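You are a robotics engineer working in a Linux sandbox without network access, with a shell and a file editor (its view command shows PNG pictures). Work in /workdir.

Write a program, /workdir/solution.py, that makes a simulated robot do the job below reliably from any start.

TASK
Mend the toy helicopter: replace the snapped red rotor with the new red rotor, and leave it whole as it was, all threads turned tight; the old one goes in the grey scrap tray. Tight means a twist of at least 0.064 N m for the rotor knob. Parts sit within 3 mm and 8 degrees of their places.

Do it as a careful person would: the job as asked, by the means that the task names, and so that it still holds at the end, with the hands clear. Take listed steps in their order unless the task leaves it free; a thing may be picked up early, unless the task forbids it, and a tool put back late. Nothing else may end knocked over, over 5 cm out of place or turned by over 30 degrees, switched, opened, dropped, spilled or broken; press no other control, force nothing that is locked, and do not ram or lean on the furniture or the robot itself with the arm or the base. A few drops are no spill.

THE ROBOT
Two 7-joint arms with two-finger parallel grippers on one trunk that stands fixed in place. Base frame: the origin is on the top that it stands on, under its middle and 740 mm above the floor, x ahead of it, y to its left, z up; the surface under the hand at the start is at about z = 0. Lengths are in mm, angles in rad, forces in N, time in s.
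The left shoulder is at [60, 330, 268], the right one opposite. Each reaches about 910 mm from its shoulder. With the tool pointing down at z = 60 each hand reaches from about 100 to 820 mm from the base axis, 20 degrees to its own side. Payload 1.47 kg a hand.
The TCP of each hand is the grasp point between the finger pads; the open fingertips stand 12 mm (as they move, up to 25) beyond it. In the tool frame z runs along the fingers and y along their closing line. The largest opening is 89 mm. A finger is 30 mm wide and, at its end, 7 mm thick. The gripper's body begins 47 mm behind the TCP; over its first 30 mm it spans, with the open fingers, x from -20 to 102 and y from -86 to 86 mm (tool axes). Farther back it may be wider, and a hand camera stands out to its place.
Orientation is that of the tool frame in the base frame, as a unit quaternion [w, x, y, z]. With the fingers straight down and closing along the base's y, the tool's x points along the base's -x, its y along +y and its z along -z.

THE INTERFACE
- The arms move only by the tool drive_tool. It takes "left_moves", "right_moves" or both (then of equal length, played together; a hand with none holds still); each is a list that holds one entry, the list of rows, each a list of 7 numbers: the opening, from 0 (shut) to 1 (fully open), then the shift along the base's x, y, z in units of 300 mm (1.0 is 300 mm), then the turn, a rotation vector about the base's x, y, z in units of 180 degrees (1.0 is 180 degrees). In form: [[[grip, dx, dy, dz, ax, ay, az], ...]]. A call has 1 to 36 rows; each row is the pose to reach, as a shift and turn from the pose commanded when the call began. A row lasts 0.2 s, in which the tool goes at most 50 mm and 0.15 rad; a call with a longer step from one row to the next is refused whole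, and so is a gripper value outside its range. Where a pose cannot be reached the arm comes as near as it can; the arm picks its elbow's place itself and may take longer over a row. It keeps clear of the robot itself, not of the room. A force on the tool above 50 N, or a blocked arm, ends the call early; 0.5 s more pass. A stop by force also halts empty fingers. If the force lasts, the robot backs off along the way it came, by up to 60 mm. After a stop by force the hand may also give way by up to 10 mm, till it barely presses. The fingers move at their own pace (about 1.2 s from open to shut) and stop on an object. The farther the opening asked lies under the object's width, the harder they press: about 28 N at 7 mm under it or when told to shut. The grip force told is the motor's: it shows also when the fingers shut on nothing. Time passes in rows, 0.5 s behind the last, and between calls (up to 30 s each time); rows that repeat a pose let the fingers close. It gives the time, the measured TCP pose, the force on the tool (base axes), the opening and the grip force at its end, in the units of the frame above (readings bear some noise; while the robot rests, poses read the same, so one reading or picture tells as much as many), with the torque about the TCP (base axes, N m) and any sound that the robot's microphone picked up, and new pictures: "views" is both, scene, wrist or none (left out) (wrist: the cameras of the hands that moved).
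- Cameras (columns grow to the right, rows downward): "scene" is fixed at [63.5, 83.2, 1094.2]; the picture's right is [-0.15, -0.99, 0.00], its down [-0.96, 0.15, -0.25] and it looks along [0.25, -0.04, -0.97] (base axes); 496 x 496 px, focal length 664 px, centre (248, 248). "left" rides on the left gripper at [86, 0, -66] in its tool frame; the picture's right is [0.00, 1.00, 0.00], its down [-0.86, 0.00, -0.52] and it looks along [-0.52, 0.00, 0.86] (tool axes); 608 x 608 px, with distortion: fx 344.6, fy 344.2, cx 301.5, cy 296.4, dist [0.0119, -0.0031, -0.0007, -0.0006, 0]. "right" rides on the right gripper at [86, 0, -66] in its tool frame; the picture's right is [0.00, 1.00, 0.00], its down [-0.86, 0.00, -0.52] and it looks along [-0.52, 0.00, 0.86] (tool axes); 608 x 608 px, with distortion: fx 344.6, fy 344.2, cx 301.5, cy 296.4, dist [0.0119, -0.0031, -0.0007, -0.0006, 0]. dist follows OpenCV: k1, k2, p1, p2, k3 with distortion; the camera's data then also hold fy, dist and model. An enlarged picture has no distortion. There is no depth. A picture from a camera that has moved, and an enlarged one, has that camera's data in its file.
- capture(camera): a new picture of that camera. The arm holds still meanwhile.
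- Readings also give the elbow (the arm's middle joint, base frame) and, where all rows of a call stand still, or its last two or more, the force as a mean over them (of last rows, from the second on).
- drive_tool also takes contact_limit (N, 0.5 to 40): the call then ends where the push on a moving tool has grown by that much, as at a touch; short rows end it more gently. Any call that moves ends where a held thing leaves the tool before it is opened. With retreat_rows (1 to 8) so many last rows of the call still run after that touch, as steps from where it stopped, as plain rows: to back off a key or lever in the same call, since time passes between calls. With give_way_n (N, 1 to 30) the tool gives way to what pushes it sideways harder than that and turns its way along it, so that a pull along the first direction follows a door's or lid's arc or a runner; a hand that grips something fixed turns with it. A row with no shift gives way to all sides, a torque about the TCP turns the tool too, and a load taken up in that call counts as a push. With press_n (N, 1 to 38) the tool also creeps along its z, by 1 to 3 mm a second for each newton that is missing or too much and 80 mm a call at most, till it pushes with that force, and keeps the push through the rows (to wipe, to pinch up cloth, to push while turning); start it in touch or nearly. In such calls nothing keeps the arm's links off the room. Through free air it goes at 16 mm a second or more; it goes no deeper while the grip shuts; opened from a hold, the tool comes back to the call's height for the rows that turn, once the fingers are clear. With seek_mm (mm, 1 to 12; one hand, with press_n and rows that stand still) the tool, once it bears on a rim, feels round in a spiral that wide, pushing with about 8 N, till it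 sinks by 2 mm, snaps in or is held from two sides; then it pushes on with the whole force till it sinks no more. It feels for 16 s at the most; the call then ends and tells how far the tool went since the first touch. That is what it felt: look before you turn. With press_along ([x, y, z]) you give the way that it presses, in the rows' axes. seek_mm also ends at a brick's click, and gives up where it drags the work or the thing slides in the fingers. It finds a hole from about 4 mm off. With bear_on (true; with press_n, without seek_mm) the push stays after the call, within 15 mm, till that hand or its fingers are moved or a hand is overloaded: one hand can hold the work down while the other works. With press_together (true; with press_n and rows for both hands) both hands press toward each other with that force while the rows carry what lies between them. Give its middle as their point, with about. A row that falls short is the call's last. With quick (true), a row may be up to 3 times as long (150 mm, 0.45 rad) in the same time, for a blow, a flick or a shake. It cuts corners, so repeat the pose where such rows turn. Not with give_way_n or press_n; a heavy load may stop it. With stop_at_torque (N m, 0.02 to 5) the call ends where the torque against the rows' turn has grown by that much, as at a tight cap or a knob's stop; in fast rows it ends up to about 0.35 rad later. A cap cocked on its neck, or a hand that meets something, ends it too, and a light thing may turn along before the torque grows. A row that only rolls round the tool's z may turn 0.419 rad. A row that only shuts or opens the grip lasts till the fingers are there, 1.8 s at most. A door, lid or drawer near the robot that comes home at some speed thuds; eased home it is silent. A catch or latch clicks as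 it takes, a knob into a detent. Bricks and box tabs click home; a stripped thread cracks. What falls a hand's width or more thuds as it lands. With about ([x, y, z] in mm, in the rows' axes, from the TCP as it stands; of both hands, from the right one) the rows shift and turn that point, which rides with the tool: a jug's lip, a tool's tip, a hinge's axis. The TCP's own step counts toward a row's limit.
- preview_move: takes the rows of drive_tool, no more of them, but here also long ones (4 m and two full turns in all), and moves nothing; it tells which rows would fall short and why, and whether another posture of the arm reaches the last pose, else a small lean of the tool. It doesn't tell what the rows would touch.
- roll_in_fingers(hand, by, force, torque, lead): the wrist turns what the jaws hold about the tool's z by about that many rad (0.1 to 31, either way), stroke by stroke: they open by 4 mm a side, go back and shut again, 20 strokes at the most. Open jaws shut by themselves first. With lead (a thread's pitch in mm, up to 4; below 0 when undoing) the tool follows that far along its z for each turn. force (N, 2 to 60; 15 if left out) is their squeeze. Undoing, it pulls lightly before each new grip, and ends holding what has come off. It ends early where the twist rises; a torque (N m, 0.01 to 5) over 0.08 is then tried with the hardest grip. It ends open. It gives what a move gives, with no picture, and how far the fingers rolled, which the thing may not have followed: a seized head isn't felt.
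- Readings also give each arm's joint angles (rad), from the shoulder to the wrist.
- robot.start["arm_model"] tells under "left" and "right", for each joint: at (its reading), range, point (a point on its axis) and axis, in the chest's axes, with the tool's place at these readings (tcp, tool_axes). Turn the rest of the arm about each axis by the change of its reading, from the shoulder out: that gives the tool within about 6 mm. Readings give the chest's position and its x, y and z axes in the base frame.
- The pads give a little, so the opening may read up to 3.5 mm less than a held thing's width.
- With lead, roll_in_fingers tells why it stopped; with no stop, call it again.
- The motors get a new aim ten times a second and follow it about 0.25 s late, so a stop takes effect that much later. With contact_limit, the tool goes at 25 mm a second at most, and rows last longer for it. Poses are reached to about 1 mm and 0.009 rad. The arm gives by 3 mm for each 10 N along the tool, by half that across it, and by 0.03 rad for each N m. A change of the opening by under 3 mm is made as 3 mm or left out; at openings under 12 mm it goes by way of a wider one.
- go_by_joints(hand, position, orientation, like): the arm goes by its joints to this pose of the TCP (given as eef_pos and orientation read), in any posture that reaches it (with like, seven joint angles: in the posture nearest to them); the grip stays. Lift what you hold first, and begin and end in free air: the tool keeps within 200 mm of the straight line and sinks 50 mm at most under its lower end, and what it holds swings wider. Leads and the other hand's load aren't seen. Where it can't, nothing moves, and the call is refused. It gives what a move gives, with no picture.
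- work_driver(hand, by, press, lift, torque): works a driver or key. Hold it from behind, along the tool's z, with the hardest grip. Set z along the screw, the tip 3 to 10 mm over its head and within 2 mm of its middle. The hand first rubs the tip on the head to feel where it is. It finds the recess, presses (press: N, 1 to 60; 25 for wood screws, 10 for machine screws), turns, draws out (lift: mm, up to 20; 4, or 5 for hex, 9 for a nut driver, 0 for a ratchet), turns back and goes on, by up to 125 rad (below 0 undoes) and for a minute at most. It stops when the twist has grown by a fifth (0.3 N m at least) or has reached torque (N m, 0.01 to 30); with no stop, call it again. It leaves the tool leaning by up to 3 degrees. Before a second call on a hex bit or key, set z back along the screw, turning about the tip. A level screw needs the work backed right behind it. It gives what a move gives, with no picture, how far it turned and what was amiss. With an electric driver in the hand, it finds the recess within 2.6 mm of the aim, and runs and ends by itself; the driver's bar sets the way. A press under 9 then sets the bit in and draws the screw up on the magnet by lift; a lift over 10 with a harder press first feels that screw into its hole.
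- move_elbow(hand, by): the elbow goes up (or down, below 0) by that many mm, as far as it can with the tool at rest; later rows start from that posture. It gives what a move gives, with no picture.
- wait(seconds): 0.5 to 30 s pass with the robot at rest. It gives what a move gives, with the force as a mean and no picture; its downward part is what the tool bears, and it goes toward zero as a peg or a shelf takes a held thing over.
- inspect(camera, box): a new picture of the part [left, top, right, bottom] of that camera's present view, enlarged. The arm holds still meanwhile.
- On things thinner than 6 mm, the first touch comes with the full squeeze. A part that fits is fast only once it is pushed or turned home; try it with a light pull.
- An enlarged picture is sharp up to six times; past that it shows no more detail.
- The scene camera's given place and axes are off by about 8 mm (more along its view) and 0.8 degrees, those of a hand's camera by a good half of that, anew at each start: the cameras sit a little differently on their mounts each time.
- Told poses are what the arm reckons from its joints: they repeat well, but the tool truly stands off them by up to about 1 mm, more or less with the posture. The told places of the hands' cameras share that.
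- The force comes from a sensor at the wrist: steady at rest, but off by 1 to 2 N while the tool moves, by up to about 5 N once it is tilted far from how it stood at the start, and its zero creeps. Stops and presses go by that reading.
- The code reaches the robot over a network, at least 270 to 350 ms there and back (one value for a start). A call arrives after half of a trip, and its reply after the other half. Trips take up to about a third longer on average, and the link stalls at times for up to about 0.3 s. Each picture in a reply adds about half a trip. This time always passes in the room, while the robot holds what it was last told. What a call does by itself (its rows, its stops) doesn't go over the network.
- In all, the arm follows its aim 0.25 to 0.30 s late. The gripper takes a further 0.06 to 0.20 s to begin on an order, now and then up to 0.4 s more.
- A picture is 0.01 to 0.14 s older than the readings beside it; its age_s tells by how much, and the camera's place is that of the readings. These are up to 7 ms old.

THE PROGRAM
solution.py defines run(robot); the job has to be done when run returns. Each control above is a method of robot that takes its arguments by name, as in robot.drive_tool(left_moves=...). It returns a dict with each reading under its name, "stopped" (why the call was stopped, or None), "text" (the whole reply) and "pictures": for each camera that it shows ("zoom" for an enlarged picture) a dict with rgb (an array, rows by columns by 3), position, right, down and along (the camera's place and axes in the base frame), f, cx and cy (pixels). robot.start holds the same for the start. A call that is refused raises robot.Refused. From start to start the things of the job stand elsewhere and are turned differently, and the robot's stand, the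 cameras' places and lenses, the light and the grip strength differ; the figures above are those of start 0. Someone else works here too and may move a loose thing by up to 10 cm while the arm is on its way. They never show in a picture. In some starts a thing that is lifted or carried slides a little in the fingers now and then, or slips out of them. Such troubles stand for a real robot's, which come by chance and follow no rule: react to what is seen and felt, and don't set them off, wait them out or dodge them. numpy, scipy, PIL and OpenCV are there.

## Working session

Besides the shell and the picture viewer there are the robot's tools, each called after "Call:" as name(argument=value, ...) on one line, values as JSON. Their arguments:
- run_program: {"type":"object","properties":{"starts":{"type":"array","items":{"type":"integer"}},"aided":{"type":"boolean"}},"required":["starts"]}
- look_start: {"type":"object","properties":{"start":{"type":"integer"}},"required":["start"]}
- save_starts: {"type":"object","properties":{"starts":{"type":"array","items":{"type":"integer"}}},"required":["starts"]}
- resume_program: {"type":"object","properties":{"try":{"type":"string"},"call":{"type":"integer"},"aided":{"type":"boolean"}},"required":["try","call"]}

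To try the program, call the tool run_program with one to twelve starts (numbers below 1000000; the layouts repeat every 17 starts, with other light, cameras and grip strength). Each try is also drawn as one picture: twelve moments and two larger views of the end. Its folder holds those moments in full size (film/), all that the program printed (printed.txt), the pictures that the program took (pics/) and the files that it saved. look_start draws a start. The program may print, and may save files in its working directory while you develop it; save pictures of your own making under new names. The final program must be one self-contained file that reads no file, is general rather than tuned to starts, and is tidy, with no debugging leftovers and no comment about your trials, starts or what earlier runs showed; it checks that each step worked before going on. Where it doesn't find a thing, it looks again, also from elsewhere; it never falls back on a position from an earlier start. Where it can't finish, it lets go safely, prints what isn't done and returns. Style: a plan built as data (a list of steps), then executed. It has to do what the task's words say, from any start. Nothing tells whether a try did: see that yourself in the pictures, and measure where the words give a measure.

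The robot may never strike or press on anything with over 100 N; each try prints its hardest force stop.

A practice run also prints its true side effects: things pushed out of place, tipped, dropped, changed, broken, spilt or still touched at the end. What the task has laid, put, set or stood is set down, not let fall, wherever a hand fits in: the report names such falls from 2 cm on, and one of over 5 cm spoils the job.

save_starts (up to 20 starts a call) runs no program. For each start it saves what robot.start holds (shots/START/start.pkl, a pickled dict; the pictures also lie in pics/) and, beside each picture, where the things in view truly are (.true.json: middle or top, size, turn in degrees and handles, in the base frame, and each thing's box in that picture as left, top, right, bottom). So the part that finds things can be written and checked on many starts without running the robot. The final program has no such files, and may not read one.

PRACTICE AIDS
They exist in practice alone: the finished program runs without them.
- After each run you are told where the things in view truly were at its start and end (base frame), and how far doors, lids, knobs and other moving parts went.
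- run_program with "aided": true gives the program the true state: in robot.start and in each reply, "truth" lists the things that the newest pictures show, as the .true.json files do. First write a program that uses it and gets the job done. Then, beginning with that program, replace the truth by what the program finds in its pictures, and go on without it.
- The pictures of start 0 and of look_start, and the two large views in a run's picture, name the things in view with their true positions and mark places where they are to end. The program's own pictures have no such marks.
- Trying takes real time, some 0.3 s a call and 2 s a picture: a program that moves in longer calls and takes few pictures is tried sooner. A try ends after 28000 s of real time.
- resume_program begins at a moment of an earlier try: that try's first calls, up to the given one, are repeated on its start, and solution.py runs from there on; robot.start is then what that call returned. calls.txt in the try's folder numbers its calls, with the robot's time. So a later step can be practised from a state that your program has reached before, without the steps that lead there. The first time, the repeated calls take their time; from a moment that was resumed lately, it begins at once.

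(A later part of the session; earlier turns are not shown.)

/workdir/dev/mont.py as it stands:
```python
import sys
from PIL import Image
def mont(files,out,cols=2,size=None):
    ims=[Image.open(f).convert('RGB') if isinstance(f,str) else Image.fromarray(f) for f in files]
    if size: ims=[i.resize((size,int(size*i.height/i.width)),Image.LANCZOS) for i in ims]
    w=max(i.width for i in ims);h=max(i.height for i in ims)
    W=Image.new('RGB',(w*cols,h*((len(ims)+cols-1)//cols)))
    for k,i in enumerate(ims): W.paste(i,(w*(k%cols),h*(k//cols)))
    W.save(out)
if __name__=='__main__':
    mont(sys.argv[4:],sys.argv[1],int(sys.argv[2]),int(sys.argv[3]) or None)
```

View /workdir/pics/m.png

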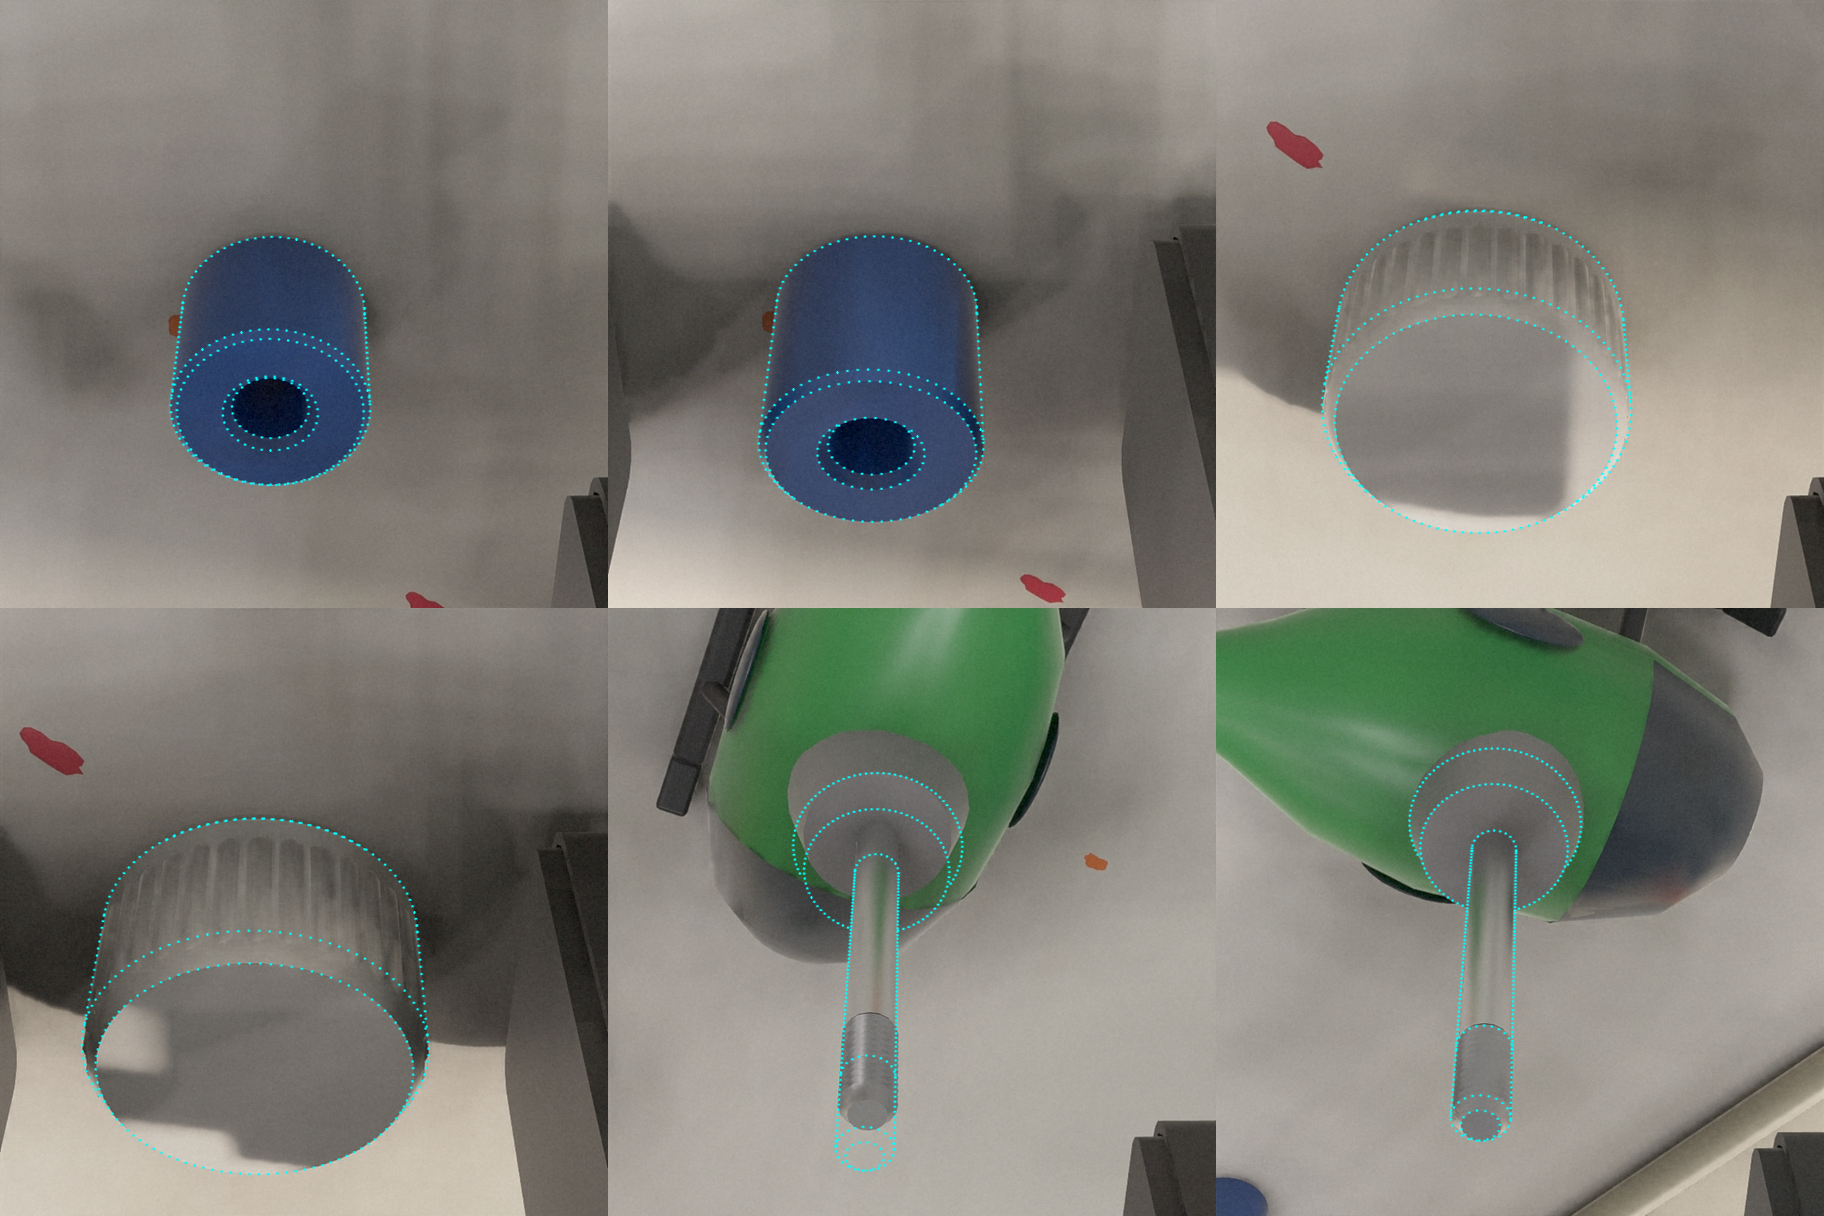

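```bash
cd /workdir; ls; ls dev; cat dev/a1.py; cat dev/log.py; cat dev/lg.py
```

```text
dev
pics
runs
shots
solution.py
start0
tab.py
a1.py
a2.py
base.py
cams.py
e1.py
e2.py
e3.py
e4.py
e5.py
e6.py
e7.py
lg.py
log.py
mont.py
t1.py
t2.py
t2b.py
t2c.py
t3.py
vis.py
import math
import numpy as np
import cv2
from scipy.spatial.transform import Rotation as Rot
D = math.radians
def wrap(a): return (a + math.pi) % (2 * math.pi) - math.pi
def frame(yaw, lean=0.0):
    x = np.array([math.cos(yaw), math.sin(yaw), 0.0]); z = np.array([0, 0, -1.0])
    return np.column_stack([x, np.cross(z, x), z]) @ Rot.from_rotvec([0, lean, 0]).as_matrix()
class Arm:
    def __init__(s, robot, hand):
        s.robot, s.hand = robot, hand
        s.reading = robot.start
        s.shoulder = np.array(robot.start['arm_model'][hand]['point'][0][:2])
        s.p, s.R, s.opening, s.n = s.pos(), s.rot(), 88.8, 1
        j7 = s.get('joint angles')[6] * (1 if hand == 'left' else -1)
        guess = s.bearing(s.p) + j7
        s.yaw = guess + wrap(math.atan2(s.R[1, 0], s.R[0, 0]) - guess); s.lean = 0.0
    def get(s, k): return s.reading[f'{s.hand}_{k}']
    def pos(s): return np.array(s.get('eef_pos'), float)
    def rot(s):
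        w, x, y, z = s.get('orientation'); return Rot.from_quat([x, y, z, w]).as_matrix()
    def bearing(s, p): return math.atan2(p[1] - s.shoulder[1], p[0] - s.shoulder[0])
    def play(s, poses, free=True, **k):
        rows = [[float(v) for v in (min(1, g / 88.8), *((p - s.p) / 300), *(Rot.from_matrix(frame(y, l) @ s.R.T).as_rotvec() / math.pi))] for p, y, l, g in poses]
        s.reading = s.robot.drive_tool(**{s.hand + '_moves': [rows]}, **k)
        p, s.yaw, s.lean, s.opening = poses[-1]; s.p = np.array(p, float); s.R = frame(s.yaw, s.lean)
        err = s.pos() - s.p
        if s.reading['stopped'] or (free and np.linalg.norm(err) > 2.5):
            print('!!! off', np.round(err, 1), s.reading['text'].replace('\n', ' | ')[-400:], s.get('joint angles'))
        elif free:
            s.n = min(s.n + 1, 8); s.p = s.p + err / s.n
    def go(s, p=None, yaw=None, lean=None, opening=None, step=45, hold=0, free=True):
        p = s.p if p is None else np.array(p, float)
        yaw = s.yaw if yaw is None else s.bearing(p) + wrap(yaw - s.bearing(p))
        lean = s.lean if lean is None else lean
        g = s.opening if opening is None else opening
        n = max(1, math.ceil(np.linalg.norm(p - s.p) / step), math.ceil(math.hypot(yaw - s.yaw, lean - s.lean) / 0.14))
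        poses = [(s.p + (p - s.p) * i / n, s.yaw + (yaw - s.yaw) * i / n, s.lean + (lean - s.lean) * i / n, g) for i in range(1, n + 1)]
        poses += [poses[-1]] * hold
        for i in range(0, len(poses), 36): s.play(poses[i:i + 36], free)
    def show(s, tag):
        print(tag, 't', s.reading['time'], s.get('eef_pos'), 'cmd', np.round(s.p, 1), 'yaw %.0f' % math.degrees(s.yaw), 'F', s.get('ft_force'), 'T', s.get('ft_torque'), 'w', s.get('grip_width'), s.get('gripper_force'), [l for l in s.reading['text'].split('\n') if not l.startswith(('left', 'right', 'chest', 'time'))])
def project(pic, P):
    d = np.asarray(P, float) - pic['position']; z = d @ pic['along']
    return np.array([pic['cx'] + pic['f'] * (d @ pic['right']) / z, pic['cy'] + pic['f'] * (d @ pic['down']) / z])
def run(robot):
    T = {}
    def upd(r):
        for t in r['truth']: T[t['name']] = t
    def tr(*names): print('    ', [(n, T[n]['centre'], T[n]['yaw'], T[n]['tilt']) for n in names if n in T])
    def look(arm, tag, P=None, half=100):
        robot.tag = tag
        r = robot.capture(camera=arm.hand); upd(r)
        if P is not None:
            u, v = project(r['pictures'][arm.hand], P)
            robot.inspect(camera=arm.hand, box=[int(u - half), int(v - half), int(u + half), int(v + half)])
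        robot.tag = ''
    upd(robot.start)
    R, L = Arm(robot, 'right'), Arm(robot, 'left')
    L.go([L.p[0], L.p[1], 350]); L.go([340, 440, 350], yaw=D(0)); look(L, 'lsurvey')
    R.go([R.p[0], R.p[1], 350]); R.go([230, -60, 350], yaw=D(0)); look(R, 'survey')
    N = np.array(T['new red rotor']['centre']) + [0, 0, 7]
    for k, (yaw, z, dx) in enumerate([(0, 180, 0), (0, 60, 0), (-90, 60, 0), (90, 60, 0), (160, 60, 0), (90, 60, -80)]):
        R.go(N + [dx * math.cos(D(yaw)), dx * math.sin(D(yaw)), z], yaw=D(yaw), opening=88.8 if k < 4 else 45); look(R, 'cal', N, 60)
    R.go(R.p + [0, 0, 130])
    K = np.array(T['rotor knob']['centre'])
    R.go([K[0], K[1], 210], yaw=R.bearing(K), opening=42); look(R, 'knob_far', K)
    K = np.array(T['rotor knob']['centre'])
    a0, span = R.bearing(K) - D(135), D(260)
    z = 138.0
    R.go([K[0], K[1], z + 10], yaw=a0)
    for k in range(16):
        p = np.array([K[0], K[1], z]); dz = np.array([0, 0, 12.0 if k == 0 else 4.0])
        R.go(p); 
        R.go(opening=0); z0 = R.pos()[2]
        n = 12
        R.play([(p - dz * i / 3, a0, 0, 0) for i in (1, 2, 3)] + [(p - dz, a0 + span * i / n, 0, 0) for i in range(1, n + 1)], free=False); R.show('turned')
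        z += 0.72
        p = np.array([K[0], K[1], z])
        R.play([(p - dz * .5, a0 + span, 0, 0), (p, a0 + span, 0, 0), (p + [0, 0, 4], a0 + span, 0, 0), (p + [0, 0, 4], a0 + span, 0, 0), (p + [0, 0, 4], a0 + span, 0, 0)], free=False); R.show('lifted')
        look(R, 'lifted'); tr('toy helicopter', 'rotor knob', 'yellow rotor')
        if T['toy helicopter']['centre'][2] < 62.5 and T['rotor knob']['centre'][2] > 119 + (z - 138) + 1.6: break
        R.play([(p, a0 + span, 0, 0)] * 2 + [(p, a0 + span, 0, 42)] + [(p, a0 + span * (1 - i / n), 0, 42) for i in range(1, n + 1)])
        K = np.array(T['rotor knob']['centre'])
    R.go(R.p + [0, 0, 30]); look(R, 'knob_up', [K[0], K[1], 135], 100)

# ---- development logging ----
import pickle as _pk
class _Log:
    def __init__(s, robot):
        s._r = robot; s.start = robot.start; s.Refused = robot.Refused; s.items = [('start', {}, s._slim(robot.start), '')]; s.tag = ''
    def _slim(s, r):
        r = dict(r)
        r['pictures'] = {c: {**{k: v for k, v in p.items() if k != 'rgb'}, 'png': cv2.imencode('.png', p['rgb'])[1].tobytes()} for c, p in r.get('pictures', {}).items()}
        return r
    def __getattr__(s, name):
        f = getattr(s._r, name)
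        def g(**k):
            r = f(**k); s.items.append((name, k, s._slim(r), s.tag)); return r
        return g
    def save(s):
        _pk.dump(s.items, open('log.pkl', 'wb'))
_run = run
def run(robot):
    lg = _Log(robot)
    try: _run(lg)
    finally: lg.save()
import pickle,numpy as np,cv2,glob,sys
from scipy.spatial.transform import Rotation as Rot
sys.path.insert(0,'/workdir/dev')
from mont import mont
np.set_printoptions(suppress=True,precision=3,linewidth=200)
def load(run):
    d=glob.glob(f'/workdir/runs/{run:03d}_*')[0]
    L=pickle.load(open(d+'/log.pkl','rb'))
    for name,k,r,tag in L:
        for c,p in r['pictures'].items():
            p['rgb']=cv2.imdecode(np.frombuffer(p.pop('png'),np.uint8),1)
    return L
def pics(L,tag=None):
    out=[];last=None
    for i,(name,k,r,t) in enumerate(L):
        if 'right_eef_pos' in r: last=r
        for c,p in r['pictures'].items():
            if name!='start' and (tag is None or t==tag): out.append(dict(p,cam=c,hand=k.get('camera'),tag=t,i=i,reading=last,truth={x['name']:x for x in r.get('truth',[])}))
    return out
```

```bash
cd /workdir; cat dev/vis.py; cat dev/a2.py; cat dev/t2b.py; nproc; free -g
```

```text
import math
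import numpy as np
import cv2
from scipy.optimize import least_squares, minimize
from scipy.spatial.transform import Rotation as Rot

UP = np.array([0.0, 0.0, 1.0])

def heading(a):
    return np.array([math.cos(a), math.sin(a), 0.0])

def sample(image, uv):
    flat = np.ascontiguousarray(uv, np.float32).reshape(-1, 2)
    pad = -len(flat) % 1024
    grid = np.vstack([flat, np.zeros((pad, 2), np.float32)]).reshape(-1, 1024, 2)
    out = cv2.remap(image, grid, None, cv2.INTER_LINEAR)
    return out.reshape(grid.shape[0] * 1024, -1)[:len(flat)].reshape(uv.shape[:-1] + (-1,))

class View:
    def __init__(self, pic, mount=np.zeros(6)):
        self.pic = pic
        self.rgb = pic['rgb']
        told = np.column_stack([pic['right'], pic['down'], pic['along']])
        told = Rot.from_matrix(told).as_matrix()
        self.eye = np.asarray(pic['position'], float) + told @ mount[:3]
        self.axes = told @ Rot.from_rotvec(mount[3:]).as_matrix()
        self.f = np.array([pic['f'], pic.get('fy', pic['f'])])
        self.c = np.array([pic['cx'], pic['cy']]) - HALF
        self.dist = np.asarray(pic.get('dist', np.zeros(5)), float)
        self._slopes = {}

    def project(self, points):
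        p = (np.asarray(points, float) - self.eye) @ self.axes
        depth = np.maximum(p[..., 2], 1.0)
        x, y = np.clip(p[..., 0] / depth, -2, 2), np.clip(p[..., 1] / depth, -2, 2)
        if self.dist.any():
            k1, k2, p1, p2, k3 = self.dist
            r2 = x * x + y * y
            radial = 1 + r2 * (k1 + r2 * (k2 + r2 * k3))
            x, y = (x * radial + 2 * p1 * x * y + p2 * (r2 + 2 * x * x),
                    y * radial + p1 * (r2 + 2 * y * y) + 2 * p2 * x * y)
        return np.stack([x, y], -1) * self.f + self.c

    def scale(self, point):
        return self.f[0] / max(((point - self.eye) @ self.axes)[2], 1.0)

    def slopes(self, sigma):
        sigma = round(max(sigma, 0.8), 1)
        if sigma not in self._slopes:
            log = cv2.GaussianBlur(np.log(self.rgb.astype(np.float32) + 14), (0, 0), sigma)
            self._slopes[sigma] = [cv2.Sobel(log, cv2.CV_32F, *d, ksize=1) * sigma * 1.25 for d in ((1, 0), (0, 1))]
        return self._slopes[sigma]
HALF = 0.5

def outline(profiles, eye, blades=(), step=0.6):
    """profiles: list of [(r, z), ...]; eye relative to the origin."""
    points, tangents = [], []
    toward = math.atan2(eye[1], eye[0]); reach = math.hypot(eye[0], eye[1])
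    for profile in profiles:
        for r, z in profile:
            a = np.linspace(0, 2 * math.pi, max(int(2 * math.pi * r / step), 12), endpoint=False)
            points.append(np.column_stack([r * np.cos(a), r * np.sin(a), np.full(len(a), z)]))
            tangents.append(np.column_stack([-np.sin(a), np.cos(a), 0 * a]))
        for (r0, z0), (r1, z1) in zip(profile, profile[1:]):
            if r0 == r1 and z1 - z0 > 3 and reach > r0 + 1:
                z = np.arange(z0, z1, step)
                for s in (-1, 1):
                    points.append(r0 * heading(toward + s * math.acos(r0 / reach)) + z[:, None] * UP)
                    tangents.append(np.tile(UP, (len(z), 1)))
    points, tangents = np.vstack(points), np.vstack(tangents)
    rays = eye - points
    rays /= np.linalg.norm(rays, axis=1, keepdims=True)
    probe = points[:, None] + rays[:, None] * (0.3 + 0.04 * np.arange(45) ** 2)[None, :, None]
    r, z = np.hypot(probe[..., 0], probe[..., 1]), probe[..., 2]
    hidden = np.zeros(r.shape, bool)
    for profile in profiles:
        edge = profile + profile[:1] if profile[-1][1] < max(p[1] for p in profile) else [(0, profile[0][1])] + profile + [(0, profile[-1][1])]
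        inside = np.zeros(r.shape, bool)
        for (r0, z0), (r1, z1) in zip(edge, edge[1:]):
            if z0 != z1:
                inside ^= ((z0 > z) != (z1 > z)) & (r + 0.03 < r0 + (z - z0) * (r1 - r0) / (z1 - z0))
        hidden |= inside
    for yaw, height in blades:
        along, across = probe @ heading(yaw), probe @ heading(yaw + math.pi / 2)
        hidden |= (abs(along) < 86) & (abs(across) < np.clip(abs(along) * 0.4 + 1, 0, 9)) & (abs(z - height) < 3) & (r > 10.4)
    keep = ~hidden.any(1)
    return points[keep], tangents[keep]

def support(view, points, tangents, places, blur, knee=0.08):
    """Edge support of the outline for each place."""
    middle = places.mean(0)
    uv = view.project(middle + points)
    t = view.project(middle + points + 0.1 * tangents) - uv
    t = (t / np.linalg.norm(t, axis=1, keepdims=True)).astype(np.float32)
    gx, gy = view.slopes(blur * view.scale(middle))
    uv = view.project(places[:, None] + points)
    gx, gy = sample(gx, uv), sample(gy, uv)
    across = np.sqrt(((gx * t[:, 1, None] - gy * t[:, 0, None]) ** 2).mean(-1))
    along = np.sqrt(((gx * t[:, 0, None] + gy * t[:, 1, None]) ** 2).mean(-1))
    return (across / (across + knee) - along / (along + knee)).mean(1)

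def grid(half, step):
    s = np.arange(-half, half + step / 2, step)
    x, y = np.meshgrid(s, s)
    return np.column_stack([x.ravel(), y.ravel(), 0 * x.ravel()])

def fit(view, profiles, guess, reach=10, blades=(), free_depth=0):
    best = np.array(guess, float)
    for half, step, blur, ds in ((reach, 0.7, 0.5, 1.5), (1.4, 0.2, 0.2, 0.8), (0.24, 0.06, 0.12, 0.6)):
        pts, tan = outline(profiles, view.eye - best, blades, ds)
        places = best + grid(half, step)
        if free_depth and half < 2:
            ray = best + 10 * UP - view.eye; ray /= np.linalg.norm(ray)
            d = np.linspace(-1, 1, 13) * (free_depth if half > 1 else free_depth / 4)
            places = (places[None] + d[:, None, None] * ray).reshape(-1, 3)
        s = support(view, pts, tan, places, blur)
        best = places[s.argmax()]
    return best, s.max()

def draw(view, profiles, at, blades=(), gain=1.0):
    im = (255 * (view.rgb / 255.) ** (1 / gain)).astype(np.uint8)
    pts, _ = outline(profiles, view.eye - at, blades, 0.8)
    for u, v in view.project(at + pts):
        cv2.circle(im, (int(round(u * 16)), int(round(v * 16))), 10, (0, 255, 255), -1, cv2.LINE_AA, 4)
    return im

def ring(R, H, c=0.6, b=3.3, bc=0.75, z=0):
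    return [(R - c, z), (R, z + c), (R, z + H - c), (R - c, z + H), (b + bc, z + H), (b, z + H - bc), (b, z + 0.01)]
import math
import numpy as np
import cv2
from scipy.spatial.transform import Rotation as Rot
D = math.radians
def wrap(a): return (a + math.pi) % (2 * math.pi) - math.pi
def frame(yaw, lean=0.0):
    x = np.array([math.cos(yaw), math.sin(yaw), 0.0]); z = np.array([0, 0, -1.0])
    return np.column_stack([x, np.cross(z, x), z]) @ Rot.from_rotvec([0, lean, 0]).as_matrix()
class Arm:
    def __init__(s, robot, hand):
        s.robot, s.hand = robot, hand
        s.reading = robot.start
        s.shoulder = np.array(robot.start['arm_model'][hand]['point'][0][:2])
        s.p, s.R, s.opening, s.n = s.pos(), s.rot(), 88.8, 1
        j7 = s.get('joint angles')[6] * (1 if hand == 'left' else -1)
        guess = s.bearing(s.p) + j7
        s.yaw = guess + wrap(math.atan2(s.R[1, 0], s.R[0, 0]) - guess); s.lean = 0.0
    def get(s, k): return s.reading[f'{s.hand}_{k}']
    def pos(s): return np.array(s.get('eef_pos'), float)
    def rot(s):
        w, x, y, z = s.get('orientation'); return Rot.from_quat([x, y, z, w]).as_matrix()
    def bearing(s, p): return math.atan2(p[1] - s.shoulder[1], p[0] - s.shoulder[0])
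    def play(s, poses, free=True, **k):
        rows = [[float(v) for v in (min(1, g / 88.8), *((p - s.p) / 300), *(Rot.from_matrix(frame(y, l) @ s.R.T).as_rotvec() / math.pi))] for p, y, l, g in poses]
        s.reading = s.robot.drive_tool(**{s.hand + '_moves': [rows]}, **k)
        p, s.yaw, s.lean, s.opening = poses[-1]; s.p = np.array(p, float); s.R = frame(s.yaw, s.lean)
        err = s.pos() - s.p
        if s.reading['stopped'] or (free and np.linalg.norm(err) > 2.5):
            print('!!! off', np.round(err, 1), s.reading['text'].replace('\n', ' | ')[-400:], s.get('joint angles'))
        elif free:
            s.n = min(s.n + 1, 8); s.p = s.p + err / s.n
    def go(s, p=None, yaw=None, lean=None, opening=None, step=45, hold=0, free=True):
        p = s.p if p is None else np.array(p, float)
        yaw = s.yaw if yaw is None else s.bearing(p) + wrap(yaw - s.bearing(p))
        lean = s.lean if lean is None else lean
        g = s.opening if opening is None else opening
        n = max(1, math.ceil(np.linalg.norm(p - s.p) / step), math.ceil(math.hypot(yaw - s.yaw, lean - s.lean) / 0.14))
        poses = [(s.p + (p - s.p) * i / n, s.yaw + (yaw - s.yaw) * i / n, s.lean + (lean - s.lean) * i / n, g) for i in range(1, n + 1)]
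        poses += [poses[-1]] * hold
        for i in range(0, len(poses), 36): s.play(poses[i:i + 36], free)
    def show(s, tag):
        print(tag, 't', s.reading['time'], s.get('eef_pos'), 'cmd', np.round(s.p, 1), 'yaw %.0f' % math.degrees(s.yaw), 'F', s.get('ft_force'), 'T', s.get('ft_torque'), 'w', s.get('grip_width'), s.get('gripper_force'), [l for l in s.reading['text'].split('\n') if not l.startswith(('left', 'right', 'chest', 'time'))])
def project(pic, P):
    d = np.asarray(P, float) - pic['position']; z = d @ pic['along']
    return np.array([pic['cx'] + pic['f'] * (d @ pic['right']) / z, pic['cy'] + pic['f'] * (d @ pic['down']) / z])
def run(robot):
    T = {}
    def upd(r):
        for t in r['truth']: T[t['name']] = t
    def tr(*names): print('    ', [(n, T[n]['centre'], T[n]['yaw'], T[n]['tilt']) for n in names if n in T])
    def look(arm, tag, P=None, half=100):
        robot.tag = tag
        r = robot.capture(camera=arm.hand); upd(r)
        if P is not None:
            u, v = project(r['pictures'][arm.hand], P)
            robot.inspect(camera=arm.hand, box=[int(u - half), int(v - half), int(u + half), int(v + half)])
        robot.tag = ''
    upd(robot.start)
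    robot.start.update(robot.wait(seconds=0.5)); robot.start.setdefault('arm_model', {'left': {'point': [[60, 330]]}, 'right': {'point': [[60, -330]]}})
    R, L = Arm(robot, 'right'), Arm(robot, 'left')
    R.opening = 0
    upd(robot.start)
    M = np.array([357.3, 120.5, 0])
    TIP = 25.2
    def setdown(arm, p, name):
        arm.go(p + [0, 0, 6]); f0 = arm.get('ft_force')[2]
        for d in (0, -1.5, -3, -4.5):
            arm.go(p + [0, 0, d], free=False, hold=2); arm.show('set')
            if arm.get('ft_force')[2] - f0 > 1.2: break
        z = arm.pos()[2]
        arm.go([p[0], p[1], z], free=False); arm.go(opening=45); look(arm, 'set_' + name, [p[0], p[1], z - 18], 80)
        arm.go([p[0], p[1], z + 35]); look(arm, 'table_' + name, [p[0], p[1], z - 18], 70)
        return np.array([p[0], p[1], z])
    def pull(arm, name, zb, yaw):
        arm.go(M + [0, 0, 190], yaw=yaw, opening=45)
        arm.go(M + [0, 0, 155]); look(arm, 'stack_' + name, M + [0, 0, zb + 15], 70)
        arm.go(M + [0, 0, zb + 2 + TIP]); look(arm, 'pre_' + name, M + [0, 0, zb + 10], 80)
        arm.go(opening=0); arm.show('shut')
        arm.go(M + [0, 0, 121 + 20 + 2 + TIP], step=15); arm.show('pulled'); look(arm, 'held_' + name, M + [0, 0, 130], 100)
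        if name != 'spacer':
            arm.go(arm.p + arm.R @ [0, 22, 0]); look(arm, 'heldside_' + name, M + [0, 0, 130], 110)
        tr('toy helicopter', 'yellow rotor', 'rotor spacer', 'snapped red rotor')
    R.go([357, 120, 190]); R.go([240, -40, 190], yaw=D(60))
    PK = setdown(R, np.array([240, -40, 144.3 - 117.3]), 'knob')
    R.go([240, -40, 190])
    pull(R, 'yellow', 96, D(60))
    R.go([200, -150, 190], yaw=D(90))
    PY = setdown(R, np.array([200, -150, 2 + TIP]), 'yellow')
    R.go([200, -150, 190])
    pull(R, 'spacer', 80, D(63))
    R.go([240, 30, 190], yaw=D(60))
    PS = setdown(R, np.array([240, 30, 2 + TIP]), 'spacer')
    R.go([240, 30, 200]); R.go([250, -150, 250]); look(R, 'parked')
    L.go([357, 200, 250], yaw=D(-27))
    pull(L, 'old', 66, D(-27))
    L.go([338, 392, 190], yaw=D(-108 + 180))
    setdown(L, np.array([338, 392, 4 + 2 + TIP]), 'old')
    L.go([338, 392, 200]); L.go([340, 440, 350], yaw=0); look(L, 'scrap')
    for yaw in (153, 63):
        R.go(M + [0, 0, 200], yaw=D(yaw))
        R.go(M + [0, 0, 160]); look(R, 'bare', M + [0, 0, 95], 80)
    R.go(M + [0, 0, 200])
exec(open('t2.py').read().split("def res(q)")[0])
for p in P: print(p['f'],p['cx'],p['cy'])
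for mode in ('none','iso','depth','both'):
    def res(q):
        m=q[:6];T=q[6:9]
        sc={'none':[1,1,1],'iso':[q[9]]*3,'depth':[1,1,q[9]],'both':[q[10],q[10],q[9]]}[mode]
        out=[]
        for p,v,x in zip(P,V,X):
            c=v.axes.T@(x+14*UP-v.eye)*sc
            w=View(p,m)
            out.append((w.eye+w.axes@c-T)/0.3)
        return np.concatenate(out+[m[:3]/6,m[3:]/0.01,[(T[2]-18)/0.5],(q[9:]-1)/.2])
    r=least_squares(res,[0,0,0,0,0,0,384,-108,18,1,1]); print(mode,r.cost,r.x[:3],np.degrees(r.x[3:6]),r.x[6:]); print(res(r.x)[:18].reshape(-1,3).T*.3)
2
               total        used        free      shared  buff/cache   available
Mem:               3           0           3           0           0           3
Swap:              0           0           0
```

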